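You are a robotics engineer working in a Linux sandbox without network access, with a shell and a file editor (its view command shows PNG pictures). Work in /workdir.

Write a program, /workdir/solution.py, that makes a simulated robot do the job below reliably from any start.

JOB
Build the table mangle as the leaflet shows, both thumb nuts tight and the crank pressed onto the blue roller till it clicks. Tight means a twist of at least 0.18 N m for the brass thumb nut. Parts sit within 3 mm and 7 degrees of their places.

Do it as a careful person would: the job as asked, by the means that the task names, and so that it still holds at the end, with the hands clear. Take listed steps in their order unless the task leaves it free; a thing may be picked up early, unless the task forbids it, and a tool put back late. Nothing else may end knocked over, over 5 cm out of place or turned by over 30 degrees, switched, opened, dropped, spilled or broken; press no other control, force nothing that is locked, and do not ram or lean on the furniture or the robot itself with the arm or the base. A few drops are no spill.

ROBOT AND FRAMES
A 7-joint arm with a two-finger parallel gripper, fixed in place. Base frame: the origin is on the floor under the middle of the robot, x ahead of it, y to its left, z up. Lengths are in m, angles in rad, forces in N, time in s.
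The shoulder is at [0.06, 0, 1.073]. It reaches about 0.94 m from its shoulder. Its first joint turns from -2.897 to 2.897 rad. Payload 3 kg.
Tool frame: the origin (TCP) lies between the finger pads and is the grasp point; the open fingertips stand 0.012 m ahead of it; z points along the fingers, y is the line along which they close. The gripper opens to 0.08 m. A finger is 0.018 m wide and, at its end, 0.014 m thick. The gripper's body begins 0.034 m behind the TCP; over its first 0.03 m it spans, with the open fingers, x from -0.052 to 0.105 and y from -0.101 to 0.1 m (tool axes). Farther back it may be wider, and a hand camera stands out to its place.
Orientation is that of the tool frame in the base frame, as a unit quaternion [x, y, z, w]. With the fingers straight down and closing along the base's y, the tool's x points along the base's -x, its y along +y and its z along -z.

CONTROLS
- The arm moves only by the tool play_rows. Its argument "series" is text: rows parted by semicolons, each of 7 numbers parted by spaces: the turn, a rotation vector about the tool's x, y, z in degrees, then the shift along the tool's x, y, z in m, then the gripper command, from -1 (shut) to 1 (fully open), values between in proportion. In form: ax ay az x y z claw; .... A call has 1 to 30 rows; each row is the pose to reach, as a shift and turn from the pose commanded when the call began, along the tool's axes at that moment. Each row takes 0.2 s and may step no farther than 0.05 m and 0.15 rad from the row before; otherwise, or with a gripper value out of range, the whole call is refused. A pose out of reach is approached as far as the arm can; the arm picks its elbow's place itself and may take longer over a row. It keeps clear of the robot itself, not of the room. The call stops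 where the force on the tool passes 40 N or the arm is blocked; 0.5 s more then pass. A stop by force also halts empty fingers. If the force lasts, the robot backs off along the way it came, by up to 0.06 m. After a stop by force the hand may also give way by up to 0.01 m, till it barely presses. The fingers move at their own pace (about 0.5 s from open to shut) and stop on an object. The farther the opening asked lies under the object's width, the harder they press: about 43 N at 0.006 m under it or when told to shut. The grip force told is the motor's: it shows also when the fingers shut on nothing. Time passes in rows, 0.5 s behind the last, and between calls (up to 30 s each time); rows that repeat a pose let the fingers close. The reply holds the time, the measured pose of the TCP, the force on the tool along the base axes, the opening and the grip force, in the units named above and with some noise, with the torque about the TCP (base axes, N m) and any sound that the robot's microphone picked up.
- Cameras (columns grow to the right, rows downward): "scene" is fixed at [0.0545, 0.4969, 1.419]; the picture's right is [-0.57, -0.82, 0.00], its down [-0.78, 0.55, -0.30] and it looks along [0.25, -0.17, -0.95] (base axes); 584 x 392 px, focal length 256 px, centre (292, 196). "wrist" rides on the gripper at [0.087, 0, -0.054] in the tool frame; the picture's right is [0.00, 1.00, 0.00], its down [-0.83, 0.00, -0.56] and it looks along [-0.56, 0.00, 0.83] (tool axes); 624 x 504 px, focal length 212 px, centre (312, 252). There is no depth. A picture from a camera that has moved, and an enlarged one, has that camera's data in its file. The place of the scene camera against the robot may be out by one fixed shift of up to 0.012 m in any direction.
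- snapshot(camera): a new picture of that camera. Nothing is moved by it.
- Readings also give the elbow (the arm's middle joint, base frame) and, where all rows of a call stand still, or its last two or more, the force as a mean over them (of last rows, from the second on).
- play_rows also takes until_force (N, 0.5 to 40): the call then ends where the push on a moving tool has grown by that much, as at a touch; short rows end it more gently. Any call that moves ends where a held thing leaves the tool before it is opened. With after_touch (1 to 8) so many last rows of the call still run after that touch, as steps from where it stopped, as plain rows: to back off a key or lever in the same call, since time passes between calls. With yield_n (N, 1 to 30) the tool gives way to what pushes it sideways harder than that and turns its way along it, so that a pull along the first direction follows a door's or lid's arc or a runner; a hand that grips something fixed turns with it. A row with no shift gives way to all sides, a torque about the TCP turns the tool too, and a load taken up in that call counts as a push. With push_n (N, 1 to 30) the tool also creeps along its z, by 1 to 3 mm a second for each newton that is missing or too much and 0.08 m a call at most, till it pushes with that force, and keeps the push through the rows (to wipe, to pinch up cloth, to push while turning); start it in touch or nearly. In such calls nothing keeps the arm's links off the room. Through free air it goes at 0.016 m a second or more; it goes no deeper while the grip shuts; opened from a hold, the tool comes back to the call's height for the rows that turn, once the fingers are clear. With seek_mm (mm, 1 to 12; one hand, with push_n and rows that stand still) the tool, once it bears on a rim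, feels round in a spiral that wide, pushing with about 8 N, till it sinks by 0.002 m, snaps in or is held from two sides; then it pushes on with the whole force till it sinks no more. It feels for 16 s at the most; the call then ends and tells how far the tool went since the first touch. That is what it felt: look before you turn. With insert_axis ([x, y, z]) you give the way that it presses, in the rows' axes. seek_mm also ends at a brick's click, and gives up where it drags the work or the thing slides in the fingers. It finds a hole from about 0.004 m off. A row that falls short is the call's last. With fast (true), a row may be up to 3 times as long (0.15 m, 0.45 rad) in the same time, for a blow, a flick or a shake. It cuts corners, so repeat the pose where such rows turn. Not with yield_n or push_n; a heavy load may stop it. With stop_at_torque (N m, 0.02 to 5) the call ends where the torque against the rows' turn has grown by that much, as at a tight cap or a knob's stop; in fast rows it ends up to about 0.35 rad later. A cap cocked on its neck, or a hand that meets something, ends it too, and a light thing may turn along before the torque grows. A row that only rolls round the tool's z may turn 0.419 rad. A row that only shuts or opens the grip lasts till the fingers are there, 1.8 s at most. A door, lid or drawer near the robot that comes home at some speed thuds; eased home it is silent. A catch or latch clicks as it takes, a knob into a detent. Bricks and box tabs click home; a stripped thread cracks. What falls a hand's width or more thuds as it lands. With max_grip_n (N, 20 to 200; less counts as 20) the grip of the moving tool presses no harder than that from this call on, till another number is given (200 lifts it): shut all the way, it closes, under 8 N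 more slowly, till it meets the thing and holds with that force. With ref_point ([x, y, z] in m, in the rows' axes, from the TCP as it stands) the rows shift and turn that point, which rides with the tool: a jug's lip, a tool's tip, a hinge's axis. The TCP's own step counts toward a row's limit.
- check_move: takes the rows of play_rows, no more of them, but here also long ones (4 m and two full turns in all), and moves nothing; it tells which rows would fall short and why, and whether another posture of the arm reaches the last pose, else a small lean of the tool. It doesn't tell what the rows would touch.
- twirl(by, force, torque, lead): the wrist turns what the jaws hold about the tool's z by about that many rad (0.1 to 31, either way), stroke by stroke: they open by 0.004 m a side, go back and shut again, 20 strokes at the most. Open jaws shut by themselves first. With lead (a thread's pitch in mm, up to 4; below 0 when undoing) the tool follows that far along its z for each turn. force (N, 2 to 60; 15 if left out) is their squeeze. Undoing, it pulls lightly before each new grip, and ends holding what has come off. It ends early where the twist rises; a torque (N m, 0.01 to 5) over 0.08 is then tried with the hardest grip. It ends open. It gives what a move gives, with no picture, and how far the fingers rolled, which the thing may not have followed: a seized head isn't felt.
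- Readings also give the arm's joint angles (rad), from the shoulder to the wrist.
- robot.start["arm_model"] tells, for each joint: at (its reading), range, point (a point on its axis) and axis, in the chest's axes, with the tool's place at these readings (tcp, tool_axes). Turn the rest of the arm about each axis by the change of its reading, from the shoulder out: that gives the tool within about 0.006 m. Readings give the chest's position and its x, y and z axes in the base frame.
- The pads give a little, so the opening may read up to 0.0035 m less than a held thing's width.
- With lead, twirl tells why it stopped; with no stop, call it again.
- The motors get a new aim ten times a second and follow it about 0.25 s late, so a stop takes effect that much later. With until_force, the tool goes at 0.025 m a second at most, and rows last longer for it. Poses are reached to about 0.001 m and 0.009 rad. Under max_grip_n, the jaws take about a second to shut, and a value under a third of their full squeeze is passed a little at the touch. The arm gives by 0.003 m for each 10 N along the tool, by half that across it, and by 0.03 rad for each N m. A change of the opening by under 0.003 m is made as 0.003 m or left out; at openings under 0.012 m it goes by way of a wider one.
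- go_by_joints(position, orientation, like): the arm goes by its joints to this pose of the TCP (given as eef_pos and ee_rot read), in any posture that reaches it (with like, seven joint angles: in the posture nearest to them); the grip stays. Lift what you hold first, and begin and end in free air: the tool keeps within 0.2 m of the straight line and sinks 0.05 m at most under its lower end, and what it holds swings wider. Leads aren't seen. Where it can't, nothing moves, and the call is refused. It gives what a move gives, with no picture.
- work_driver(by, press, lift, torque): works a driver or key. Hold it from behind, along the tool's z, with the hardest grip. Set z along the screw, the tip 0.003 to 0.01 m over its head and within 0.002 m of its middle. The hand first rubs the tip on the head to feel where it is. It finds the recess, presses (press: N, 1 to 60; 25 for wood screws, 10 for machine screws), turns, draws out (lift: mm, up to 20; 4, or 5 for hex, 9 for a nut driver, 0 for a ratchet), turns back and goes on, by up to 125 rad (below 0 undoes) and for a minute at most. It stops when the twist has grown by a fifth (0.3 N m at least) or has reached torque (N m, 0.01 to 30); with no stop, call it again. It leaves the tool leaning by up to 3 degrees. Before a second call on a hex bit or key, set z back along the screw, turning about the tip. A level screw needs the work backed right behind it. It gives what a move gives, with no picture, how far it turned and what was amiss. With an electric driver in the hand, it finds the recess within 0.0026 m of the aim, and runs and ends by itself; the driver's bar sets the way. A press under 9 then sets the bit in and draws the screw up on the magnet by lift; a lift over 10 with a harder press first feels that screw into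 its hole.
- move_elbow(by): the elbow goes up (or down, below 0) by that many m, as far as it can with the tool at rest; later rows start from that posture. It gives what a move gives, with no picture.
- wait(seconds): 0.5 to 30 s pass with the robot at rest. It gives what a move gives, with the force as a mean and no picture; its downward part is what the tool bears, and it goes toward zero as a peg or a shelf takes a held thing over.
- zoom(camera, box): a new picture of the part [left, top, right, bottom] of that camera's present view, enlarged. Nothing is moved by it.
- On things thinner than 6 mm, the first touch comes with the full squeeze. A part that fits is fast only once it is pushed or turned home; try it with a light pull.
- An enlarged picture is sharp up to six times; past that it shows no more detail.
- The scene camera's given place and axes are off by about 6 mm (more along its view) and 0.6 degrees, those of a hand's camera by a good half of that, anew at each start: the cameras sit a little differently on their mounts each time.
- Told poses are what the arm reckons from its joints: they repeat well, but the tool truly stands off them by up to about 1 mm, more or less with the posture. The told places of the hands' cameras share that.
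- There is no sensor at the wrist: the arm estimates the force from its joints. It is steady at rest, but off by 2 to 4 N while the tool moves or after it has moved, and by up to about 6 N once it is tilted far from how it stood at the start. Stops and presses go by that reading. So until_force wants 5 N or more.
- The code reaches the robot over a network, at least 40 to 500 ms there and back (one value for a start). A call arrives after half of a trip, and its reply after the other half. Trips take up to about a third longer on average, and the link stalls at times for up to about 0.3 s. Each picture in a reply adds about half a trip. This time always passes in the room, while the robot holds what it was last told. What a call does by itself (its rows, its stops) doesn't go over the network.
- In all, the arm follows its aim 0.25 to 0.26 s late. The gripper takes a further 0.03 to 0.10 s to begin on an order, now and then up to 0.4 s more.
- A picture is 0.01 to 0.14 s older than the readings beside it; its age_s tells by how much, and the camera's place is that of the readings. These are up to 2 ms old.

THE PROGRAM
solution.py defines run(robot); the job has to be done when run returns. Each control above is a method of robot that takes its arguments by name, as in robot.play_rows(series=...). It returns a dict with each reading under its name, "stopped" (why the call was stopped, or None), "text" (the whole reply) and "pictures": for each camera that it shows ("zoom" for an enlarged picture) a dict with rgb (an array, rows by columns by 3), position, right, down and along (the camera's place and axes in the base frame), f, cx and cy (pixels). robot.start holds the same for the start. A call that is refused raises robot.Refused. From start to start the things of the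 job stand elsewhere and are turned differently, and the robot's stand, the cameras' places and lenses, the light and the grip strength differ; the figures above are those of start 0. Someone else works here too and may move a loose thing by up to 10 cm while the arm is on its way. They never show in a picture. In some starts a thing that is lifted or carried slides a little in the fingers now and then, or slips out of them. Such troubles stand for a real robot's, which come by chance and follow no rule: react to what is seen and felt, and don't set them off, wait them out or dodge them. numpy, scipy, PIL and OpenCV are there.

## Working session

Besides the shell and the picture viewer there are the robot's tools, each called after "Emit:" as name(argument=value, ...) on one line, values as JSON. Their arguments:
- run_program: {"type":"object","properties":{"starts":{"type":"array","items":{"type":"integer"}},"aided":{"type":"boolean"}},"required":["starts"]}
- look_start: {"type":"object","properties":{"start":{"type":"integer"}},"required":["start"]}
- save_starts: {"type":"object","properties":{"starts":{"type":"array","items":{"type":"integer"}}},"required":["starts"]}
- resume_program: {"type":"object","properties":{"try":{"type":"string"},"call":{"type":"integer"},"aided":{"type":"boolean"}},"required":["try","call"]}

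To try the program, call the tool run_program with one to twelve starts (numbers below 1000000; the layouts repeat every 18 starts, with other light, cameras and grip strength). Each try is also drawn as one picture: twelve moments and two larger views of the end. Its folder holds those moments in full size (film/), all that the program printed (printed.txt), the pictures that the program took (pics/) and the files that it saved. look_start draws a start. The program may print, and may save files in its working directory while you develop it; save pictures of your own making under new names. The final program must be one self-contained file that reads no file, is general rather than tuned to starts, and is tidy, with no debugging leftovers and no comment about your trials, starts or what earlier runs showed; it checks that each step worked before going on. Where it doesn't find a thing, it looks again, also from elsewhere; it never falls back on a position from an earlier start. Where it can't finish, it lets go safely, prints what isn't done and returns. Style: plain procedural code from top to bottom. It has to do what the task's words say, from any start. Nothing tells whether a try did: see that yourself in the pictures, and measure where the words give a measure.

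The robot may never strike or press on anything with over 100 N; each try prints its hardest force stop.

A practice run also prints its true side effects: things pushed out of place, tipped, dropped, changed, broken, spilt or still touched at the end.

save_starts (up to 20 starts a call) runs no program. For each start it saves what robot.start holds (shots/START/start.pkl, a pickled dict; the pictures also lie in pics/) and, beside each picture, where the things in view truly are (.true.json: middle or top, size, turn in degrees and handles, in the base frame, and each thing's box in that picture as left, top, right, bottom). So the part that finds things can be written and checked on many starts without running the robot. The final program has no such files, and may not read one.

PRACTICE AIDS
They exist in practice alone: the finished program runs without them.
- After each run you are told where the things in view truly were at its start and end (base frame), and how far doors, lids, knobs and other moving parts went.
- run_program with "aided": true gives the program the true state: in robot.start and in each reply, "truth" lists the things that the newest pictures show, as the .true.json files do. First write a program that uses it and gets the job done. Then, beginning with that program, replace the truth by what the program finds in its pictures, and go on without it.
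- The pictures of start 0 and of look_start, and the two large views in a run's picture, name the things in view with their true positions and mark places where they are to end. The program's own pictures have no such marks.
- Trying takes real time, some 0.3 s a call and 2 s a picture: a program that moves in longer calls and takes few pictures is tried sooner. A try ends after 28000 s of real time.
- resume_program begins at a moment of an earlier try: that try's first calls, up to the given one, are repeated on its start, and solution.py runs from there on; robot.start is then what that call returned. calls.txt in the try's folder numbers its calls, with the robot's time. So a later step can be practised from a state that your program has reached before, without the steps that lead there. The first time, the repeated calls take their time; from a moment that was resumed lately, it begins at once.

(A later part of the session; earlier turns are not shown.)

```bash
cd /workdir && cat src/45_frame.py src/50_find.py src/55_room.py
```

```text
# ---------------------------------------------------------------- finding the frame and measuring the camera's mount

def red_patches(view, size):
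    """The pixels that have the frame's red all round them."""
    r, g, b = np.moveaxis(view.soft + 8, -1, 0)
    red = (r > 1.55 * g) & (np.abs(g - b) < 0.3 * (r - g))
    return cv2.erode(red.astype(np.uint8), np.ones((size, size), np.uint8)) > 0


def bench_heading(pictures):
    """In which direction from the shoulder the red parts lie, going by the first pictures."""
    points = [state.tool[:3, 3]]
    for view in map(as_view, pictures.values()):
        pixels = np.argwhere(red_patches(view, 3))[:, ::-1]
        points += list(rays_to_height(view, pixels, state.shoulder[2] - 0.32))
    return np.mean(np.percentile([heading(point - state.shoulder) for point in points], (2, 70)))


def frame_guesses(view):
    """Poses that the frame may have, going by the largest red patches in a view from well above it."""
    rows, columns = np.nonzero(red_patches(view, 13))
    cells, counts = np.unique(np.c_[columns, rows] // 36, axis=0, return_counts=True)
    seeds = (cells[np.argsort(-counts)[:8]] + 0.5) * 36
    return [pose(rays_to_height(view, seed, view.camera[2, 3] - depth)) @ turn(Z, yaw)
            for seed in seeds for depth in (0.41, 0.45, 0.49) for yaw in range(0, 360, 8)]


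def adjust_mount(frame_fits, pad_fits):
    """Sets the camera's mount and the frame's pose so that all the fits, each a (view, pose, weight), agree."""
    terms = []
    for fits, doubt in (frame_fits, trust(0.5, 0.08)), (pad_fits, trust(0.1, 0.5)):
        for view, T, H in fits:
            weight = np.linalg.inv(np.linalg.inv(H + trust(50, 20)) + np.linalg.inv(doubt))
            terms.append((view, inv(view.camera) @ T, np.linalg.cholesky(weight).T, fits is pad_fits))

    def misses(d):
        mount, frame = nudge(np.eye(4), d[:6]), nudge(state.frame, d[6:])
        rows = [root @ gap(view.told @ mount @ seen, view.tool if pads else frame) for view, seen, root, pads in terms]
        return np.concatenate(rows + [np.sqrt(trust(4, 0.5)) @ d[:6], frame[:2, 2] / np.radians(0.02)])

    d = least_squares(misses, np.zeros(12), x_scale=MM).x
    state.mount, state.frame = nudge(np.eye(4), d[:6]), nudge(state.frame, d[6:])
    return misses(d)


def calibrate(frame_views, pad_views):
    """Measures the mount from views of the frame and of the finger pads; gives the worst share of edges found."""
    frame_fits, pad_fits = [], []
    for wide in True, True, True, False, False:
        shares = []
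        for fits, views in (frame_fits, frame_views), (pad_fits, pad_views):
            fits.clear()
            for view in views:
                view.camera = view.told @ state.mount
                if views is frame_views:
                    shape, middle, offsets = FRAME, state.frame, box((-4, 4), (-4, 4), (0,))
                    belief, reaches = trust(10, 2), (8, 6, 4, 3, 2, 1.5, 1)[0 if wide else 4:]
                else:
                    view.screens = []
                    shape, middle, offsets = view.pads, view.tool, box((-3, 3), (-2, 0, 2), range(-8, 9, 2))
                    belief, reaches = trust(3, 0.5), (2, 1.5, 1, 0.7, 0.5, 0.3)[0 if wide else 3:]
                guesses = [middle] + [middle @ shift(*offset) for offset in offsets if wide]
                T, share, H = best_fit(shape, guesses, [view], belief, reaches)
                fits.append((view, T, H))
                shares.append(share)
            misses = adjust_mount(frame_fits, pad_fits)
        log('calibrated', np.round(shares, 2), 'chi %.0f' % (misses ** 2).sum(), g6(state.mount, np.eye(4))) if not wide else None  # dev
    return min(shares)

# ---------------------------------------------------------------- finding the loose parts

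SMALL = "brass bearing", "black bearing", "thumb nut", "spring"
LARGE = "feed shelf", "gutter", "top bar", "plain roller", "blue roller"
YAWS = {"thumb nut": (0, 15), "spring": (0,), "brass bearing": range(0, 180, 12), "black bearing": range(0, 180, 12),
        "crank": range(0, 360, 8), "blue roller": range(0, 360, 4)}


def on_board(points):
    """Points in millimetres on the work board, counted from where the frame stood at first."""
    return apply(inv(state.board), points) / MM


def middle_of(name):
    return SHAPES[name]["span"].mean(0)


def within(points, T, span):
    flat = apply(inv(T), points)[..., :2] / MM
    return ((flat > span[:, 0]) & (flat < span[:, 1])).all(-1)


def ground_at(points):
    """The height of the table, the board or the frame's base under the points."""
    on_base = within(points, state.frame, BASE_SPAN)
    return state.board[2, 3] + (BASE_HEIGHT * on_base - BOARD_HEIGHT * ~within(points, state.board, BOARD_SPAN)) * MM


def resting(name, T, spot):
    """The part, turned like T, let down with its middle over a spot."""
    T = pose(spot - T[:3, :3] @ middle_of(name), T[:3, :3])
    corners = apply(T, SHAPES[name]["corners"])
    return pose([0, 0, (ground_at(corners) - corners[:, 2]).max()]) @ T


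def usual_turns(name):
    sides = (np.eye(4), turn(X, 180)) if name == "crank" else (np.eye(4),)
    return [turn(Z, yaw) @ side for side in sides for yaw in YAWS.get(name, range(0, 180, 4))]


def all_turns(name):
    """Turns that cover every way in which a part can lie; a long one does not stand on end."""
    if name.endswith("roller"):
        return [T @ turn(Y, pitch) for T in usual_turns(name) for pitch in (-16, -8, 0, 8, 16)]
    ups = [turn(Y, np.degrees(np.arccos(1 - 2 * k / 170))) @ turn(Z, 137.508 * k) for k in np.arange(170) + 0.5]
    if name in ("thumb nut", "spring"):
        return [inv(up) for up in ups if name != "spring" or up[2, 2] > -0.1]
    ups = [up for up in ups if (up[2, 1] >= 0 or name == "crank") and (name not in LARGE or abs(up[2, 0]) < 0.5)]
    return [turn(Z, yaw) @ up for up in ups for yaw in range(0, 360, 6 if name in LARGE else 15)]


def board_colour(view):
    pixels = project(view, apply(state.board, box(range(-390, 460, 15), range(-265, -60, 15), (0,)) * MM))
    return np.median(sample(view.soft, pixels[inside(view, pixels)][None])[0], axis=0)


def tinted(name, pixels):
    """Which pixels have the part's colour, going by the board's grey."""
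    r, g, b = np.moveaxis(pixels / state.grey, -1, 0)
    warm, light = (r - b) / (r + b + 0.3), (r + g + b) / 3
    red = (r > 1.5 * g) & (np.abs(g - b) < 0.35 * (r - g))
    grey, yellow = np.abs(warm) < 0.13, ((warm > 0.13) | (warm > 0.03) & (light > 1.6)) & ~red
    black = grey & (light < 0.9)
    return {"gutter": grey, "spring": grey, "top bar": red, "blue roller": warm < -0.13, "black bearing": black,
            "crank": yellow | black}.get(name, yellow)


def colour_share(name, view, T):
    """How well the part's outline is filled with its colour; a spring mirrors much of what is round it."""
    mask = cv2.erode(silhouette(view, SHAPES[name], T), np.ones((3, 3), np.uint8)) > 0
    for screen, place in view.screens:
        mask &= silhouette(view, screen, place) == 0
    share = tinted(name, view.soft[mask]).mean() if mask.any() else 0
    return min(1, share / (0.55 if name == "spring" else 0.8))


def widened(mask, pixels):
    size = 2 * int(round(pixels)) + 1
    return cv2.dilate(mask.astype(np.uint8), cv2.getStructuringElement(cv2.MORPH_ELLIPSE, (size, size))) > 0


def scale_of(view):
    """Pixels for each millimetre on the board."""
    return view.f * MM / (view.camera[2, 3] - state.board[2, 3])


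def board_places(view):
    """For each pixel, the x and y at which it shows the board."""
    pixels = np.dstack(np.meshgrid(*map(np.arange, view.rgb.shape[1::-1]))) + 0.5
    return on_board(rays_to_height(view, pixels, state.board[2, 3]))[..., :2]


def standing_out(view):
    """The pixels that are unlike what lies along the board from them, and also unlike what lies across it."""
    corner = np.array([-560, -340, 0])
    grid = corner + 2 * np.dstack(np.meshgrid(np.arange(570), np.arange(250), [0]))
    flat = np.log(sample(view.soft, project(view, apply(state.board, grid * MM))) + 25)
    unlike = [np.linalg.norm(flat - median_filter(flat, size), axis=2) for size in ((1, 61, 1), (61, 1, 1))]
    return sample(np.minimum(*unlike), (board_places(view) - corner[:2]) / 2 + 0.5) > 0.3


def stray_pixels(view, things):
    """The pixels of the work area that stand out or show a sharp edge, and that no known thing accounts for."""
    x, y = np.moveaxis(board_places(view), -1, 0)
    inward = np.minimum(np.minimum(x - BOARD_SPAN[0, 0], BOARD_SPAN[0, 1] - x),
                        np.minimum(y - BOARD_SPAN[1, 0], BOARD_SPAN[1, 1] - y))
    known = np.zeros(x.shape, bool)
    above_base = {"solids": FRAME["solids"][1:]}
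    for shape, T in [(above_base, state.frame), (HOLDERS, state.board), (BASKETS, state.board), *state.leaflet,
                     *view.screens, *things]:
        known |= silhouette(view, shape, T) > 0
    columns, rows = edge_points(FRAME, state.frame, view, ())[1].astype(int).T
    known[rows, columns] = True
    detail = np.linalg.norm(view.soft - cv2.GaussianBlur(view.soft, (0, 0), 1.2), axis=2)
    sharp = (detail > 0.06 * (view.soft.mean(2) + 25)) & (np.abs(inward - 2) > 10) & (y > -300)
    shaded = widened(known | silhouette(view, FRAME, state.frame), 9 * scale_of(view))
    work_area = (np.abs(x - 10) < 550) & (y > -312) & (y < 130)
    return work_area & (sharp & ~widened(known, 3.5 * scale_of(view)) | view.odd & ~shaded)


def over_board(view, mask):
    """The pixels of a mask as points just over the board."""
    return rays_to_height(view, np.argwhere(mask)[:, ::-1] + 0.5, state.board[2, 3] + 8 * MM)


def lead_of(name):
    """How much better an odd pose has to fit than the usual one; a spring's coils offer edges everywhere."""
    return 0.14 if name == "spring" else 0.06


def refine(name, guesses, views, screens):
    """The best of the guesses, drawn onto the views, with the share of its edges and colour that they bear out."""
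    if not guesses:
        return None, 0, 0
    shape, level = SHAPES[name], trust((6, 6, 0.3), (0.1, 0.1, 8))
    reaches = np.array([3, 2.5, 2, 1.5, 1, 0.7]) * (2.2 if name in LARGE else 1.5 if name == "crank" else 1)
    T, share, _ = best_fit(shape, guesses, views, level, reaches, screens)
    if name in LARGE:
        guesses = [T] + [slid for _, slid in search(shape, [T], views[0], 1.5, 45, 1, tinted(name, views[0].soft))]
        T, share, _ = best_fit(shape, guesses, views, level, reaches[2:], screens)
    leaning = best_fit(shape, [T, *guesses], views, trust((6, 6, 3), 3 if name in LARGE else 8), reaches, screens)
    if leaning[1] > share + lead_of(name):
        T, share, _ = leaning
    return T, share, colour_share(name, views[0], T)


def guess_near(name, turns, spot, window, view, keep, lift=0):
    guesses = [raised(resting(name, T, spot), lift) for T in turns]
    return search(SHAPES[name], guesses, view, 1 if name in SMALL else 2, window, keep, tinted(name, view.soft))


def large_parts(views, names, things):
    """The best match in the views for each of the named large parts, if it is good enough."""
    hunches = {name: [] for name in names}
    for view in views:
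        points = over_board(view, stray_pixels(view, things))
        cells, counts = np.unique(np.round(points[:, :2] / 0.09), axis=0, return_counts=True)
        for x, y in cells[counts > 25 * scale_of(view) ** 2] * 0.09:
            for name in names:
                found = guess_near(name, usual_turns(name), np.array([x, y, state.board[2, 3]]), 50, view, 2)
                hunches[name] += [(score, T, view) for score, T in found]
    matches = []
    for name in names:
        for _, T, view in sorted(hunches[name], key=lambda hunch: -hunch[0])[:8]:
            spot = apply(T, middle_of(name))
            others = [other for other in views if other is not view and inside(other, project(other, spot), 30)]
            T, edges, colour = refine(name, [T], [view] + others, things)
            shown = max(inside(v, project(v, apply(T, SHAPES[name]["p"]))).mean() for v in views)
            matches.append((edges * colour * shown, name, T))
    found = {}
    for score, name, T in sorted(matches, key=lambda match: -match[0]):
        others = [(FRAME, state.frame), *things, *placed(found.values())]
        if score > 0.4 and name not in found and least_room(SHAPES[name], T, others) > -4:
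            log('   large %s %.2f' % (name, score), on_board(apply(T, middle_of(name))).round())  # dev
            found[name] = Part(name, T)
    return list(found.values())


def spot_of(view, mask):
    """Where a patch of pixels lies, its length and how much of it has the colour of each kind of part."""
    (x, y), sides, _ = cv2.minAreaRect(np.float32(over_board(view, mask)[:, :2] / MM))
    place = np.array([x * MM, y * MM, ground_at(np.array([x * MM, y * MM, 0])) + 8 * MM])
    return SimpleNamespace(place=place, length=max(sides), breadth=min(sides), area=mask.sum() / scale_of(view) ** 2,
                           tints={name: tinted(name, view.soft[mask]).mean() for name in SHAPES})


def pieces_of(view, mask):
    """A patch of pixels, and where it is long enough for several small parts, also its pieces."""
    whole = spot_of(view, mask)
    count = min(4, int(whole.length / 25))
    if count < 2:
        return [whole]
    labels = np.full(mask.shape, -1)
    labels[mask] = kmeans2(over_board(view, mask), count, minit="++", seed=0)[1]
    pieces = [spot_of(view, labels == k) for k in np.unique(labels[mask])]
    for piece in pieces:
        piece.area /= 2
    return [whole] + pieces


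def stray_spots(views, things):
    """The spots where something lies that is not among the known things; the plainest and those by the board first."""
    found = []
    for view in views:
        stray = stray_pixels(view, things)
        count, labels = cv2.connectedComponents(widened(stray, 4.5 * scale_of(view)).astype(np.uint8))
        patches = (stray & (labels == k) for k in range(1, count))
        found += [spot for mask in patches if mask.sum() > 20 * scale_of(view) ** 2 for spot in pieces_of(view, mask)]
    spots = []
    for spot in sorted(found, key=lambda spot: -spot.area):
        if spot.breadth > 7 and all(np.linalg.norm(spot.place - other.place) > 16 * MM for other in spots):
            spots.append(spot)
    return sorted(spots, key=lambda spot: not within(spot.place, state.board, BOARD_SPAN + [[-40, 40], [-40, 10]]))

# ---------------------------------------------------------------- room for the hand, and ways through it

AMPLE = 30


def clearance(shape, T, other, place):
    """Millimetres between two shapes (a little less near corners), up to AMPLE; below zero they overlap."""
    least = AMPLE
    to_other = inv(place) @ T
    for moved, fixed, between in (shape, other, to_other), (other, shape, inv(to_other)):
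        low, high = fixed["span"] + [[-AMPLE * MM], [AMPLE * MM]]
        corners = apply(between, moved["box"])
        if (corners.min(0) > high).any() or (corners.max(0) < low).any():
            return AMPLE
        points = apply(between, moved["skin"])
        points = points[((points > low) & (points < high)).all(1)]
        if len(points):
            least = min(least, -depth_in(fixed, points).max() / MM)
    return least


def ground():
    """The board, the table, the walls at its ends and what stands behind the board."""
    return [(shape, state.board) for shape in (BOARD, TABLE, BASKETS, *WALLS)] + state.leaflet


def placed(parts):
    return [(SHAPES[part.name], part.T) for part in parts]


def standing(but=None):
    """The parts, the frame and the board's holders, as (shape, pose)."""
    return placed(part for part in state.built + state.loose if part is not but) + [
        (FRAME, state.frame), (HOLDERS, state.board)]


def least_room(shape, T, things):
    return min([AMPLE] + [clearance(shape, T, *thing) for thing in things])


def hand_room(tool, opening, but=None):
    """The hand's least clearance. The fingers may come close to the ground and to the part named,
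    and their own clearance counts double, as their place is well known."""
    return min(least_room(PALM, tool, ground() + standing()),
               2 * least_room(hand_shapes(round(opening))[1], tool, standing(but)))


def room_above(tool):
    """The palm's least clearance on its way down to a pose from high above."""
    return min(least_room(PALM, raised(tool, mm), ground() + standing()) for mm in range(25, 150, 25))


def free_room(tool):
    """The least clearance of the hand and of what it holds."""
    things = ground() + standing()
    moving = [(PALM, tool), (hand_shapes(round(max(state.width, state.opening)))[1], tool)]
    if state.held:
        moving.append((SHAPES[state.held.name], tool @ state.held.T))
    return min(least_room(shape, T, things) for shape, T in moving)


def in_reach(*tools):
    return reach_margins(tools)[1].min() > 0.08


def arm_follows(path):
    return follows(path, state.joints, min(0.04, joint_margin(state.joints) - 0.02))


def raise_elbow():
    """The elbow drifts aside as the arm goes to and fro; this brings it up again."""
    upright, margin = elbow_up(state.tool)
    sunk = np.diff(arm_chain([state.joints, upright[0]])[2][:, 3, 2])[0]
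    if sunk > 0.012 and margin[0] > 0.1 and abs(state.joints[4]) < 1.5:
        note(state.robot.move_elbow(by=float(sunk)))
        log('elbow %.3f' % sunk, state.joints, g6(state.tool, state.aim))  # dev


def glide(goal):
    """Goes straight to a pose, well above everything."""
    for path in crossings(state.aim, goal):
        if arm_follows(path):
            return follow(path)
    raise Trouble("the arm cannot get to a pose")


def keeps_clear(start, path, room):
    return all(free_room(T) >= room for A, B in zip([start] + path, path) for T in line(A, B, 20, 8))


def way_to(goal, then=()):
    """The lowest way to a pose that keeps clear of everything: up, across and down, or straight where it is near.
    It has to leave the arm in a posture in which it can then go on through some further poses."""
    onward = [T for A, B in zip([goal, *then], then) for T in line(A, B, 15)]
    at_start, at_goal, aloft = (min(18, min(map(free_room, poses)) - 1.5)
                                for poses in ([state.aim], [goal], [raised(state.aim, 300), raised(goal, 300)]))
    mm, degrees = distance(state.aim, goal)
    straight = line(state.aim, goal, 15)
    if mm < 90 and degrees < 20 and arm_follows(straight + onward):
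        if keeps_clear(state.aim, straight, min(at_start, at_goal)):
            return straight
    lowest = max(state.aim[2, 3], goal[2, 3])
    for z in lowest, *np.arange(lowest + 0.02, max(lowest + 0.07, state.board[2, 3] + 0.36), 0.02):
        start, end = at_height(state.aim, z), at_height(goal, z)
        up, down = line(state.aim, start, 30), line(end, goal, 25)
        for across in crossings(start, end):
            if arm_follows(up + across + down + onward):
                if not keeps_clear(start, across, aloft):
                    break
                free = keeps_clear(state.aim, up, min(at_start, 1.5)) and keeps_clear(end, down, min(at_goal, 4))
                return up + across + down if free else None
    return None


def easy_poses(near):
    """Upright poses of the tool, in the direction of a pose from the shoulder, at which the arm has much play."""
    out = pose(state.shoulder) @ turn(Z, heading(near[:3, 3] - state.shoulder))
    return [at_height(out @ shift(mm), state.board[2, 3] + height * MM) @ pointing_down(yaw)
            for height, mm in ((130, 450), (220, 500), (290, 440)) for yaw in (180, 90, -90)]


def stepping_stones(goal):
    """The easy poses from which the arm gets to a pose."""
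    stones = easy_poses(goal)
    for easy, joints in zip(stones, elbow_up(stones)[0]):
        end = at_height(goal, max(easy[2, 3], goal[2, 3]))
        if any(follows(across + line(end, goal, 25), joints, 0.1) for across in crossings(easy, end)):
            yield easy


def approachable(tool):
    """Whether the hand can come down to a pose; where it leans far, the arm may have no way into that posture."""
    return room_above(tool) > 6 and (tilt_of(-tool[:3, 2]) < 20 or next(stepping_stones(tool), None) is not None)


def swing_over(goal):
    """Goes by the joints to a pose over the goal, in the posture that suits it best; tells whether there was room."""
    least = min(25, free_room(state.aim) - 1.5)
    for height, roll in product((290, 230, 170, 110), (0, -2, 2)):
        over = at_height(goal, max(goal[2, 3], state.board[2, 3] + height * MM))
        (joints,), (margin,) = elbow_up(goal, roll)
        joints, on_the_way = track(line(goal, over, 25), joints)
        swing = arm_chain(np.linspace(state.joints, joints, 30))[0]
        if min(margin, on_the_way) > 0.06 and all(free_room(T) > least for T in swing[1:]):
            reply = note(state.robot.go_by_joints(position=over[:3, 3].tolist(), like=joints.tolist(),
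                                                  orientation=Rotation.from_matrix(over[:3, :3]).as_quat().tolist()))
            log('SWING', joints, state.joints, g6(state.tool, over))  # dev
            state.aim = state.tool
            check_hold(reply)
            return True
    return False


def travel(goal, then=()):
    """Goes to a pose; where the arm cannot get there at once, by way of an easier one or by its joints."""
    for attempt in range(5):
        if free_room(state.aim) > 6:
            raise_elbow()
        if (way := way_to(goal, then)) is not None:
            return follow(way)
        log('DETOUR', state.joints, on_board(state.aim[:3, 3]), on_board(goal[:3, 3]), free_room(goal)); checkpoint()  # dev
        if attempt not in (1, 3) or not swing_over(goal):
            stones = chain(stepping_stones(goal), easy_poses(state.aim))
            ways = (way_to(easy) for easy in stones if free_room(easy) > 18 and max(distance(easy, state.aim)) > 5)
            follow(next((way for way in ways if way), []))
    raise Trouble("no clear way was found")


def carry_to(goal, then):
    """Carries the held part low over the board till it is in front of its place, and lifts it only there."""
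    front = pose(state.frame[:3, 1] * (-130 * MM - apply(inv(state.frame), goal[:3, 3])[1])) @ goal
    low = at_height(front, state.aim[2, 3] + 10 * MM)
    if goal[2, 3] > low[2, 3] + 60 * MM and distance(low, state.aim)[0] > 80 and free_room(low) > 20:
        follow(way_to(low, [front, goal, *then]) or [])
    travel(goal, then)


def draw_back():
    """Leaves a tight place by the way that the hand came in."""
    if state.way_back is not None:
        (way, start), state.way_back = state.way_back, None
        move(pose(way * max(0, (start - state.aim)[:3, 3] @ way)) @ state.aim, step=10)


def back_out(mm):
    """Draws the open hand back along its fingers."""
    state.way_back = -state.aim[:3, 2], state.aim @ shift(z=-mm)
    draw_back()
```

```bash
cd /workdir && cat src/60_look.py src/65_survey.py
```

```text
# ---------------------------------------------------------------- looking

def pointing_down(yaw, tilt=0):
    """Fingers down, the camera's side toward the heading yaw; a tilt above zero lifts the camera's side."""
    return turn(Z, yaw) @ turn(X, 180) @ turn(Y, tilt)


def extent(name, T):
    return apply(T, SHAPES[name]["box"])


def some_points(part):
    skin = SHAPES[part.name]["skin"]
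    return apply(part.T, skin[::1 + len(skin) // 40])


def in_sight(points, tool, but=None):
    """The share of the points that nothing hides from the hand's camera."""
    eye = (tool @ CAMERA)[:3, 3]
    hidden = np.zeros(len(points), bool)
    for shape, T in standing(but):
        if shape is not HOLDERS:
            hidden |= hidden_by(shape, apply(inv(T), points), apply(inv(T), eye))
    return 1 - hidden.mean()


def look_at(spot, radius, part=None, unlike=None, needed=True):
    """Two pictures of a spot's surroundings, from two places a little apart that show most of the part there.
    Unlike is a view from whose side they are not to be taken. Unless they are needed, there may be none."""
    points = spot + box((-radius, radius), (-radius, radius), (-8, 12)) * MM
    targets = some_points(part) if part else spot + box((-8, 8), (-8, 8), (6,)) * MM
    options = []
    for height in np.array([0, 45, 110]) + max(140, 1.6 * radius):
        for slant in 22, 40:
            for yaw in range(0, 360, 30):
                eye = pose(spot) @ turn(Z, yaw) @ shift(height * np.tan(np.radians(slant)), 0, height)
                if unlike is None or unit(unlike.camera[:2, 3] - spot[:2]) @ eye[:2, 0] < 0.2:
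                    pair = [eye @ shift(y=side * 0.28 * height) @ pointing_down(0) @ pose(-CAMERA[:3, 3]) for side in ENDS]
                    options.append(SimpleNamespace(cost=height + 3 * slant, pair=pair))
    joints, margins = elbow_up([option.pair for option in options])
    for option, q, margin in zip(options, joints[::2], margins.reshape(-1, 2).min(1)):
        option.cost += 25 * abs(q[6] - state.joints[6]) + 400 * max(0, 0.22 - margin) if margin > 0.08 else np.inf
    best, least = None, np.inf
    for option in sorted(options, key=lambda option: option.cost):
        if option.cost >= least:
            break
        cost = option.cost + 300 * sum(1 - in_sight(targets, tool, part) for tool in option.pair)
        if cost < least and all(free_room(tool) > 22 and room_above(tool) > 10 for tool in option.pair):
            best, least = option, cost
    if best is None and needed:
        raise Trouble("there is no clear view of a part")
    views = []
    for tool in sorted(best.pair if best else [], key=lambda tool: distance(tool, state.aim)[0]):
        travel(tool)
        views.append(photo(points, 0))
    return views


def find_frame():
    """Looks down on the bench till the frame shows, then measures it and the camera's mount from three sides."""
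    bench = bench_heading(state.robot.start["pictures"])
    for aside, out in (0, 440), (18, 390), (-18, 390), (0, 480), (40, 310), (-40, 310):
        above = pose(state.shoulder) @ turn(Z, bench + aside) @ shift(out, 0, 50) @ pointing_down(180, out / 20 - 12)
        glide(above)
        view = photo(apply(above, box((-900, 900), (-900, 900), (100,)) * MM))
        guesses = [T for _, T in search(ROUGH_FRAME, frame_guesses(view), view, 4, 50, 6)]
        if not guesses:
            continue
        rough, share, _ = best_fit(FRAME, guesses, [view], trust(30, (0.3, 0.3, 8)), (14, 12, 10, 8, 6, 6))
        log('overview', bench, aside, share)  # dev
        if share > 0.6 and measure_frame(pose(rough[:3, 3]) @ turn(Z, heading(rough[:, 0]))):
            state.board, view.camera = state.frame, view.told @ state.mount
            return find_leaflet(view)
    raise Trouble("the mangle's frame was not found")


def measure_frame(rough):
    facing = heading(state.shoulder - rough[:3, 3])
    front = heading(-rough[:, 1])
    front += 180 * (np.cos(np.radians(front - facing)) < 0)
    frame_views, pad_views = [], []
    for side in 0, -70, 70:
        tool = pose(rough[:3, 3]) @ turn(Z, front) @ shift(15, 1.6 * side, 290) @ pointing_down(side)
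        if not in_reach(tool):
            return False
        glide(tool)
        frame_views.append(photo(apply(rough, FRAME["corners"]), 8 if side else 22))
        if side:
            set_opening(70 if side < 0 else 30)
            pad_views.append(photo(apply(state.tool, hand_shapes(round(state.width))[0]["corners"]), 8))
            state.opening = FULL_OPENING
        else:
            guesses = [raised(rough, z) @ shift(y=-9) @ turn(Z, half + yaw) @ shift(y=9)
                       for z in range(-36, 37, 9) for half in (0, 180) for yaw in range(-6, 7, 2)]
            guesses = [T for _, T in search(ROUGH_FRAME, guesses, frame_views[0], 2, 30, 4)]
            rough, share, _ = best_fit(FRAME, guesses, frame_views, trust(20, (1, 1, 5)), (6, 4, 3, 2, 1.5))
            if share < 0.6:
                return False
    state.frame = rough
    return calibrate(frame_views, pad_views) > 0.5


def find_leaflet(view):
    """Measures where the leaflet stands, for the hand to keep clear of it; looks again from elsewhere if need be."""
    guesses = [state.board @ shift(x, y, -BOARD_HEIGHT) @ turn(Z, yaw)
               for x in range(-140, 221, 40) for y in range(70, 211, 20) for yaw in range(-24, 25, 3)]
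    for aside in 0, -130, 130, 0:
        found = [T for _, T in search(LEAFLET, guesses, view, 4, 16, 40)] or guesses[:1]
        T, share, _ = best_fit(LEAFLET, found, [view], trust((30, 30, 0.3), (0.1, 0.1, 8)), (14, 12, 10, 8, 6, 6),
                               [(FRAME, state.frame)])
        log('leaflet %.2f' % share, g6(T, state.frame), on_board(T[:3, 3]))  # dev
        if share > 0.7:
            state.leaflet = [(LEAFLET_STAND, T)]
            return
        glide(state.board @ shift(aside, -120, 330) @ pointing_down(-90, 10))
        view = photo(apply(state.board, box((-400, 450), (0, 300), (0, 260)) * MM))
    raise Trouble("the leaflet, which the hand has to keep clear of, was not found")


def survey_views(aside):
    """Three overlapping pictures of the whole board from above; the camera stands aside by so many millimetres."""
    views = []
    for x in sorted((-270, 30, 320), reverse=bool(on_board(state.tool[:3, 3])[0] > 30)):
        tools = [state.board @ shift(x * inward + aside, y, 360) @ pointing_down(-90, tilt) @ pose(-CAMERA[:3, 3])
                 for inward, y, tilt in ((1, -160, 20), (1, -170, 10), (0.85, -190, 0), (0.7, -220, 0))]
        travel(next((tool for tool in tools if in_reach(tool)), tools[-1]))
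        views.append(photo(apply(state.board, box((x - 225, x + 225), (-335, 110), (0,)) * MM), 0))
        views[-1].odd = standing_out(views[-1])
    return views

# ---------------------------------------------------------------- keeping track of the loose parts

def radius_of(name):
    return np.linalg.norm(np.diff(SHAPES[name]["span"], axis=0)) / 2 / MM


def centre_of(part):
    return apply(part.T, middle_of(part.name))


def lean_of(name, T):
    """Degrees by which a part leans out of the way that it usually lies."""
    if name.endswith("roller"):
        return abs(tilt_of(T[:3, 0]) - 90)
    lean = tilt_of(T[:3, 2])
    return min(lean, 180 - lean) if name in ("spring", "crank") else lean


def right_way_up(name, T):
    """A spring is the same from both ends."""
    return T @ shift(z=24) @ turn(X, 180) if name == "spring" and T[2, 2] < 0 else T


def missing():
    """The names of the parts whose whereabouts are not known."""
    names = [step.name for step in STEPS]
    for part in state.built + state.loose + [state.held] * bool(state.held):
        names.remove(part.name)
    return names


def at_heights(name, T, view):
    """Poses that look alike in a view: the part a little higher or lower on its line of sight."""
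    ray = apply(T, middle_of(name)) - view.camera[:3, 3]
    return [pose(ray / ray[2] * mm * MM) @ T for mm in (0, -4, 4, -8, 8)]


def plausible(part, views, but):
    """Whether a part could lie there: mostly in sight, not in another part and not sunk in the ground."""
    return (max(in_sight(some_points(part), view.tool, but) for view in views) > 0.5
            and least_room(SHAPES[part.name], part.T, ground()[:2] + standing(but)[:-1]) > -3.5)


def odd_guesses(name, spot, window, views):
    """Poses of a part that has tumbled, or leans on something."""
    lifts = (0, 14) if name in LARGE else (0,)
    return [T for view in views for lift in lifts
            for _, guess in guess_near(name, all_turns(name), spot, window, view, 5, lift)
            for T in at_heights(name, guess, view)]


def best_match(names, spot, views, but=None):
    """Which of the named parts lies near a spot, and how, with the share of it that the views bear out."""
    best, most = None, 0.5
    for odd, name in product((False, True), names):
        window = 16 if but or name in SMALL else 40
        if not odd:
            guesses = [T for _, T in guess_near(name, usual_turns(name), spot, window, views[0], 4)]
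        elif most < (0.78 if name in SMALL else 0.62) or lean_of(best.name, best.T) > 10:
            guesses = odd_guesses(name, spot, window, views)
        else:
            continue
        T, edges, colour = refine(name, guesses + ([but.T] if but else []), views, standing(but))
        if T is not None: log('   %s %s e%.2f c%.2f lean %.0f' % (name, odd, edges, colour, lean_of(name, T)), plausible(Part(name, T), views, but))  # dev
        lead = lead_of(name) if odd and best and lean_of(best.name, best.T) < 10 else 0
        if edges * colour > most + lead and plausible(Part(name, T), views, but):
            best, most = Part(name, right_way_up(name, T)), edges * colour
    seen_log(best, most, spot, views)  # dev
    return best, most


def locate(part):
    """Measures how a loose part lies, from a second side if need be. Tells whether it is there, or else forgets it."""
    views = [None]
    for _ in range(2):
        views = look_at(centre_of(part), radius_of(part.name) + 10, part, views[0])
        match, score = best_match([part.name], centre_of(part), views, part)
        if score > 0.58:
            part.T = match.T
            return True
    state.loose.remove(part)
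    return False


def follow_frame(views, reaches, mm):
    """The frame stands loose on the board. Where the views show that it has slid by more than so many millimetres,
    it and all that is in it are taken to stand there."""
    T, share, _ = fit(FRAME, state.frame, views, trust((6, 6, 0.7), (0.1, 0.1, 3)), reaches, placed(state.built + state.loose))
    slid = at_height(pose(T[:3, 3]) @ turn(Z, heading(T[:, 0])), state.frame[2, 3]) @ inv(state.frame)
    ends = apply(state.frame, box((-UPRIGHT_X, UPRIGHT_X), (0,), (0,)) * MM)
    if share > 0.5 and np.abs(apply(slid, ends) - ends).max() > mm * MM:
        log('FRAME MOVED %.2f' % share, g6(inv(state.board) @ slid @ state.frame, np.eye(4)))  # dev
        state.frame = slid @ state.frame
        for part in state.built:
            part.T = slid @ part.T
    return T


def still_there(part, views):
    views = sorted(views, key=lambda view: np.linalg.norm(project(view, centre_of(part)) - WRIST_SIZE / 2))[:1]
    T, edges, colour = refine(part.name, [part.T], views, standing(part))
    log('   still', part.name, '%.2f %.2f' % (edges, colour), '%.1f' % distance(T, part.T)[0])  # dev
    return edges * min(colour / 0.75, 1) > 0.4 and distance(T, part.T)[0] < 7


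def look_into(spot, wanted):
    """Goes close to a spot, to see whether one of the wanted parts lies there."""
    names = [name for name in dict.fromkeys(wanted) if spot.tints[name] > (0.15 if name == "black bearing" else 0.4)]
    large = [name for name in names if name in LARGE and spot.length > 60]
    small = [name for name in names if name not in LARGE]
    log('spot', on_board(spot.place).round(), 'len %.0f area %.0f' % (spot.length, spot.area), large, small)  # dev
    for names, radius in (large, 135), (small, 70 if "crank" in small else 36):
        views = names and look_at(spot.place, radius, needed=False)
        match, score = best_match(names, spot.place, views) if views else (None, 0)
        if match:
            return match, score
    return None, 0


def survey():
    """Looks over the whole board for the missing parts, each time from a little elsewhere,
    and goes close to whatever lies there unexplained."""
    state.opening = FULL_OPENING
    views = survey_views((0, -70, 70)[state.surveys % 3])
    state.surveys += 1
    state.grey = np.median([board_colour(view) for view in views], axis=0)
    keep_views(views, 'wide')  # dev
    follow_frame(views, (9, 7, 5, 4, 3, 3), 3)
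    state.loose = [part for part in state.loose if still_there(part, views)]
    for part in large_parts(views, [name for name in missing() if name in LARGE], placed(state.built + state.loose)):
        state.loose.append(part)
        if state.surveys > 1:
            locate(part)
    log('survey, large done; missing', missing())  # dev
    tried, doubtful = [], []
    while missing() and len(tried) < 24:
        spot = next((spot for spot in stray_spots(views, placed(state.built + state.loose))
                     if all(np.linalg.norm(spot.place - place) > 10 * MM for place in tried)), None)
        if spot is None:
            break
        tried.append(spot.place)
        match, score = look_into(spot, missing())
        if match:
            (state.loose if score > 0.68 else doubtful).append(match)
    for match in doubtful:
        if match.name in missing() and least_room(SHAPES[match.name], match.T, placed(state.loose)) > -3:
            state.loose.append(match)
    state.unfound = missing()
    log('survey done; missing', missing())  # dev
```

```bash
cd /workdir && cat src/70_grip.py
```

```text
# ---------------------------------------------------------------- taking hold of parts and putting them down

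HOVER = 38
STAND_OFF = 10


def around(count):
    return [turn(Z, 180 * k / count)[:3, 0] for k in range(count)]


def grip_spots(name):
    """Where a part can be gripped from above: (point, line of closing, width, tilts of the tool, cost)."""
    slight, wide = (0, 8, 16, -8, -16, 26), (0, 10, -10, 15, -15, 25, -25, -30, 35, 46)
    if name == "gutter":
        return ([((x, 0, 19.5), Y, 55.4, slight, abs(x) / 10) for x in (0, 20, -20, 39, -39, 47, -47)]
                + [((x, s * 26.5, 17), Y, 3, slight, 20) for s in ENDS for x in (0, 39, -39)]
                + [((s * 90.5, y, 17), X, 3, wide, 20 + abs(y) / 4) for s in ENDS for y in (0, 12, -12)])
    if name.endswith("roller"):
        return [((x, 0, 0), Y, 38, slight, abs(x) / 5) for x in (0, 12, -12, 22, -22, 31, -31, 47, -47)]
    if name == "top bar":
        return ([((x, 0, 22.5), Y, 13.8, slight, abs(x) / 5) for x in (0, 12, -12, 22, -22, 31, -31)]
                + [((x, 0, 4), Y, 58, slight, 30 + abs(x) / 5) for x in (0, 40, -40)]
                + [((x, s * 24, 4), Z, 7.8, slight, 30 + abs(x) / 5) for s in ENDS for x in (0, 40, -40)])
    if name.endswith("bearing"):
        peg = [((0, 0, 27.5), X, 9, (0, 10, -10, 15, -15), 0)] if name == "black bearing" else []
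        return peg + [((0, y, 7), X, 23, wide, abs(y)) for y in (0, 3, -3)] + [((0, 0, 7), Y, 27.8, wide, 12)]
    if name == "spring":
        return [((0, 0, z), axis, 17.6, wide, cost) for z, cost in ((18, 0), (12, 10)) for axis in around(8)]
    if name == "thumb nut":
        return [((0, 0, 10.5), turn(Z, 15)[:3, :3] @ axis, 25, wide, 0) for axis in around(6)]
    if name == "crank":
        return [((x, 0, 0), Y, 22, tilts, 5 - x + cost) for x in (1, 3, 5)
                for tilts, cost in (((-16, -22, -28), 0), ((0, 16, 22, 28), 25))] + [((48, 58, 0), Y, 18.7, wide, 60)]
    return ([((x, 0, 53), Y, 43.8, slight, abs(x) / 5) for x in (0, 30, -30)]
            + [((s * 65, 0, 25), X, 16, wide, 20) for s in ENDS])


def squared_up(held, point, axis):
    """How a part lies in the hand once the jaws have closed on it along an axis through a point."""
    across = held[:3, :3] @ axis
    spot = apply(held, np.array(point) * MM)
    straight = Rotation.align_vectors([Y * np.sign(across[1])], [across])[0].as_matrix()
    return pose(spot * [1, 0, 1], straight) @ pose(-spot) @ held


def grip_at(part, tool, point, axis, width, cost, back=Z):
    return SimpleNamespace(tool=tool, point=point, axis=axis, width=width, cost=cost, back=back,
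                           held=squared_up(inv(tool) @ part.T, point, axis))


def within_reach(grips):
    """Those grips that the arm reaches, the plainest first."""
    if not grips:
        return []
    joints, margins = reach_margins([(grip.tool, raised(grip.tool, HOVER), pose(grip.back * HOVER * MM) @ grip.tool)
                                     for grip in grips])
    margins = margins.reshape(-1, 3).min(1)
    for grip, q, margin in zip(grips, joints[::3], margins):
        grip.cost += abs(q[6] - 0.8) + 30 * max(0, 0.2 - margin)
    return sorted((grip for grip, margin in zip(grips, margins) if margin > 0.08), key=lambda grip: grip.cost)


def top_grips(part):
    """Ways to take a part from above as it lies. The hand may go some way with a slope of the line of closing,
    and may roll a little round a roller."""
    grips = []
    for point, axis, width, tilts, cost in grip_spots(part.name):
        across = part.T[:3, :3] @ axis
        slope = 90 - tilt_of(across)
        rolls = (0, 4, -4) if part.name.endswith("roller") else {0, np.clip(slope, -20, 20) * (abs(slope) > 8)}
        for roll, tilt, side in product(rolls, tilts, (90, -90)):
            if abs(slope - roll) < np.degrees(np.arcsin(min(0.55, 13 / width))):
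                upright = pose(apply(part.T, np.array(point) * MM)) @ turn(np.cross(across, Z), roll)
                tool = upright @ pointing_down(heading(across) + side, tilt)
                tips = apply(tool, hand_shapes(round(width + 6))[0]["corners"])
                tool = pose([0, 0, max(0, (ground_at(tips) - tips[:, 2]).max() + 1.5 * MM)]) @ tool
                awkward = cost + abs(tilt) / 4 + abs(roll) / 2 + abs(slope - roll) / 3
                grips.append(grip_at(part, tool, point, axis, width, awkward, upright[:3, 2]))
    return within_reach(grips)


def leg_grips(shelf):
    """Ways to take the feed shelf by a leg, from the side: in its place the rollers leave no room above it."""
    grips = []
    for side in TWO_WAYS:
        for end in ENDS:
            leg = side @ shift(end * 65, 0, 29)
            tool = leg @ turn(Z, end * 25) @ shift(y=-6) @ pointing_down(90, 62)
            grips.append(grip_at(shelf, shelf.T @ tool, leg[:3, 3] / MM, tool[:3, 1], 16, 0, -(shelf.T @ tool)[:3, 2]))
    return within_reach(grips)


def pick_room(part, grip):
    """Sets how far the jaws open for a grip, and gives the hand's clearance on the way in to it.
    A grip from which the part does not show well counts as tighter."""
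    tools = [pose(grip.back * mm * MM) @ grip.tool for mm in (0, 12, HOVER)]
    room, grip.opening = max((min(play, *(hand_room(tool, grip.width + 2 * play, part) for tool in tools)),
                              grip.width + 2 * play) for play in (7, 4))
    fingers = hand_shapes(round(grip.opening))[1]
    if room < 1 or min(least_room(fingers, tool, placed([part])) for tool in tools) < 0 or not approachable(tools[-1]):
        return 0
    return max(min(room, 2), room - 8 * (1 - in_sight(some_points(part), grip.tool, part)))


def best_of(options, room_for, enough):
    """The option with the least cost, where each millimetre of room short of enough costs dearly."""
    best, least = None, np.inf
    for option in sorted(options, key=lambda option: option.cost):
        if option.cost >= least:
            break
        room = room_for(option)
        cost = option.cost + 6 * max(0, enough - room)
        if room > 1 and cost < least:
            best, least = option, cost
    return best


def seat_for(held, width, step):
    """The step's place, among its like turns, that leaves the hand most room, and that room."""
    best = None, -1
    backs = [pose(-step.way * step.depth * share * MM) for share in (0, 0.5, 1)]
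    backs += [shift(y=-mm, z=STAND_OFF) @ backs[-1] for mm in (15, 30) if step.aside]
    tools = [[state.frame @ back @ seat @ inv(held) for back in backs] for seat in step.seats]
    joints, margins = reach_margins(tools)
    for seat, path, q, margin in zip(step.seats, tools, joints[::len(backs)], margins.reshape(-1, len(backs))):
        if margin.min() > 0.08 and tilt_of(-path[0][:3, 2]) < step.lean:
            room = min(hand_room(tool, width + 6) for tool in path)
            room = min(room, 12) * min(1, 0.5 + 2 * margin.min()) - 0.1 * abs(q[6] - 0.8)
            best = max(best, (seat, room), key=lambda option: option[1])
    return best


def plan_grip(part, step):
    """A grip in which the part can be put in its place."""
    def room_for(grip):
        room = pick_room(part, grip)
        return min(room + 4, seat_for(grip.held, grip.width, step)[1]) if room > 1.5 else 0

    if lean_of(part.name, part.T) > (5 if part.name in (*SMALL, "feed shelf") else 10):
        return None
    return best_of(leg_grips(part) if part.name == "feed shelf" else top_grips(part), room_for, 9)


def way_down(name, held, width):
    """How to hold the tool to set a held part down on the origin, and what that costs: mainly the lean left over."""
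    options = []
    for tilt, roll in product(range(-36, 65, 2), (0, 16, -16) if name == "top bar" else (0,)):
        tool = turn(X, roll) @ pointing_down(0, tilt)
        corners = apply(tool @ held, SHAPES[name]["corners"])
        tool = pose(-np.r_[apply(tool @ held, middle_of(name))[:2], corners[:, 2].min()]) @ tool
        fall = max(0, 1 - apply(tool, hand_shapes(round(width + 10))[1]["corners"])[:, 2].min() / MM,
                   3 - apply(tool, PALM["corners"])[:, 2].min() / MM)
        options.append((lean_of(name, tool @ held) + 4 * fall + abs(tilt) / 20, raised(tool, fall)))
    return min(options, key=lambda option: option[0])


def plan_shift(part):
    """A grip in which the part can be set down elsewhere, as upright as may be."""
    grips = top_grips(part)
    for grip in grips:
        grip.cost += 1.5 * way_down(part.name, grip.held, grip.width)[0]
    return best_of(grips, lambda grip: pick_room(part, grip), 4)


def check_again(part):
    """A last look from close by, unless a neighbour hides the part. Sets its pose right and tells by how much,
    or forgets it where it is no longer there."""
    if in_sight(some_points(part), state.tool, part) < 0.5:
        return np.eye(4)
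    view = photo(extent(part.name, part.T), 5)
    T, share, _ = fit(SHAPES[part.name], part.T, [view], trust((1.5, 1.5, 0.7), (0.5, 0.5, 2)), screens=standing(part))
    log('hover fit %.2f' % share, g6(T, part.T)); show(view, part.name, T)  # dev
    if share < 0.45 or distance(T, part.T)[0] > 4:
        state.loose.remove(part)
        raise Trouble("the %s is no longer where it was" % part.name)
    moved, part.T = T @ inv(part.T), T
    return moved


def look_in_hand():
    """Measures how the part lies between the fingers. Once seen there it is taken to stay so,
    unless the picture clearly shows that it has slid or swung."""
    held = state.held
    doubt = trust(0.05, 0.1) if held.seen else trust((1, 1, 0.2), (0.2, 0.2, 1))
    view = photo(extent(held.name, state.tool @ held.T), 8)
    shape, screens = SHAPES[held.name], standing()
    free, reaches = trust((2, 0.2, 2), (0.6, 2, 0.6), view.tool), (3, 2, 1.5, 1, 0.7, 0.5)
    T, share, _ = fit(shape, view.tool @ held.T, [view], doubt, reaches[1:], screens)
    for along, down, swings in ((-3, 0, 3), (0, 3), (-8, 0, 8)), (range(-10, 11, 4), (0, 4, 8, 12), range(-60, 61, 10)):
        guesses = [view.tool @ shift(x, 0, z) @ turn(Y, a) @ held.T for x in along for z in down for a in swings]
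        if len(guesses) > 20:
            guesses = sorted(guesses, key=lambda guess: -fit(shape, guess, [view], free, (3, 2))[1])[:8]
        slid = best_fit(shape, guesses, [view], free, reaches, screens)
        log('in hand %.2f/%.2f w %.1f' % (share, slid[1], state.width), g6(inv(view.tool) @ T, held.T), g6(inv(view.tool) @ slid[0], held.T))  # dev
        if slid[1] > share + 0.14:
            T, share, _ = slid
        if share > 0.55:
            break
    show(view, held.name, T)  # dev
    if share < 0.35:
        raise Trouble("the %s does not lie in the hand as it should" % held.name)
    held.T, held.seen = inv(view.tool) @ T, True


def close_on(tool, back, width):
    """Feels the open hand in to a pose and shuts it on something of that width."""
    state.way_back = back, state.aim
    move(pose(back * (HOVER - 8) * MM) @ tool, step=15)
    if feel(tool, -back, 8, HOVER) > 2:
        raise Trouble("the fingers met something on their way in")
    opening = state.opening
    set_opening(0)
    log('gripped w %.1f of %.1f F' % (state.width, width), state.force.round(1), g6(state.tool, tool))  # dev
    if not -4 < state.width - width < 2.5:
        set_opening(opening)
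        raise Trouble("the jaws did not close on the part as they should")


def pick(part, grip):
    log('grip', part.name, np.round(grip.point), grip.axis, 'tilt %.0f' % np.degrees(np.arcsin(grip.tool[2, 0])), grip.opening)  # dev
    state.opening = grip.opening
    travel(pose(grip.back * HOVER * MM) @ grip.tool, [grip.tool, raised(grip.tool, 1.5 * HOVER)])
    close_on(check_again(part) @ grip.tool, grip.back, grip.width)
    state.loose.remove(part)
    state.held = SimpleNamespace(name=part.name, width=grip.width, tries=0, seen=False,
                                 T=squared_up(inv(state.tool) @ part.T, grip.point, grip.axis))
    state.way_back = Z, raised(state.aim, HOVER)
    if in_sight(some_points(part), state.tool) > 0.7:
        look_in_hand()
    draw_back()


def let_go(play=3):
    """Opens the jaws a little; gives the part as it was left."""
    held, state.held = state.held, None
    part = Part(held.name, state.tool @ held.T)
    set_opening(held.width + 2 * play)
    return part


def levelled(name, T):
    """A part as it comes to rest on the board when it is let go in a pose."""
    T = right_way_up(name, T)
    up = T[:3, 2] * (np.sign(T[2, 2]) if name == "crank" else 1)
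    R = Rotation.align_vectors([Z], [up])[0].as_matrix() if lean_of(name, T) < 45 else np.eye(3)
    return resting(name, pose(R=R) @ T, apply(T, middle_of(name)))


def free_places(held):
    """Tool poses that set the held part down on a free spot of the board, the handiest first."""
    drop = way_down(held.name, held.T, held.width)[1]
    spots = apply(state.board, box(range(-350, 420, 30), range(-240, 0, 30), (0,)) * MM)
    taken = np.vstack([apply(T, shape["skin"][::5]) for shape, T in standing()])
    room = np.array([np.linalg.norm(taken[:, :2] - spot[:2], axis=1).min() / MM for spot in spots])
    tools = np.array([pose(spot) @ turn(Z, yaw) @ drop for spot in spots[room > 40] for yaw in range(0, 360, 30)])
    joints, margins = reach_margins(tools)
    costs = (np.linalg.norm(tools[:, :2, 3] - state.aim[:2, 3], axis=1) / MM / 8 + 5 * np.abs(joints[:, 6] - 0.8)
             - 100 * np.minimum(margins, 0.35) - np.repeat(np.minimum(room[room > 40], 40 + 1.3 * radius_of(held.name)), 12))
    return [tools[k] for k in np.argsort(costs) if margins[k] > 0.1]


def spot_for(held):
    """Where to set the held part down: if it can be, so that it can be taken to its place from there."""
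    step = next(step for step in STEPS if step.name == held.name)
    hand = [PALM, hand_shapes(round(held.width + 10))[1]]
    fair = []
    for tool in free_places(held):
        part = Part(held.name, levelled(held.name, tool @ held.T))
        if (ground_at(extent(part.name, part.T)).min() == state.board[2, 3] and in_reach(raised(tool, 2 * HOVER))
                and least_room(SHAPES[part.name], part.T, standing()) > 18
                and all(least_room(shape, tool, standing()) > 10 for shape in hand) and approachable(raised(tool, 20))):
            state.loose.append(part)
            handy = lean_of(part.name, part.T) > 45 or plan_grip(part, step)
            state.loose.remove(part)
            if handy:
                return tool
            fair.append(tool)
            if len(fair) > 40:
                break
    if not fair:
        raise Trouble("there is no free spot for the %s" % held.name)
    return fair[0]


def put_down():
    tool = spot_for(state.held)
    log('put down', state.held.name, on_board(tool[:3, 3]), 'tilt %.0f' % np.degrees(np.arcsin(tool[2, 0])), 'lean %.0f' % lean_of(state.held.name, tool @ state.held.T))  # dev
    travel(raised(tool, 20), [tool, tool @ shift(z=-HOVER)])
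    state.way_back = Z, state.aim
    feel(tool, -Z, 7, HOVER)
    part = let_go(5)
    state.loose.append(Part(part.name, levelled(part.name, part.T)))
    back_out(HOVER)


def in_the_way(part):
    """A neighbour without which the part could be taken."""
    others = [other for other in state.loose if other is not part]
    for other in sorted(others, key=lambda other: np.linalg.norm(centre_of(other) - centre_of(part)))[:5]:
        state.loose.remove(other)
        grip = plan_shift(part)
        state.loose.append(other)
        if grip and plan_shift(other):
            return other
    raise Trouble("the hand cannot get at the %s" % part.name)


def fetch(step):
    """Finds a part for the step and takes it; one that lies badly, or is in the way, is first set down elsewhere."""
    for _ in range(6):
        if missing() != state.unfound or all(part.name != step.name for part in state.loose):
            survey()
        parts = [part for part in state.loose if part.name == step.name]
        if not parts:
            raise Trouble("no %s was found" % step.name)
        part = min(parts, key=lambda part: (lean_of(part.name, part.T) // 5, -on_board(centre_of(part))[0]))
        if not locate(part):
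            continue
        if grip := plan_grip(part, step):
            return pick(part, grip)
        if not (grip := plan_shift(part)):
            part = in_the_way(part)
            grip = locate(part) and plan_shift(part)
        if grip:
            pick(part, grip)
            put_down()
    raise Trouble("the %s could not be laid handy" % step.name)
```

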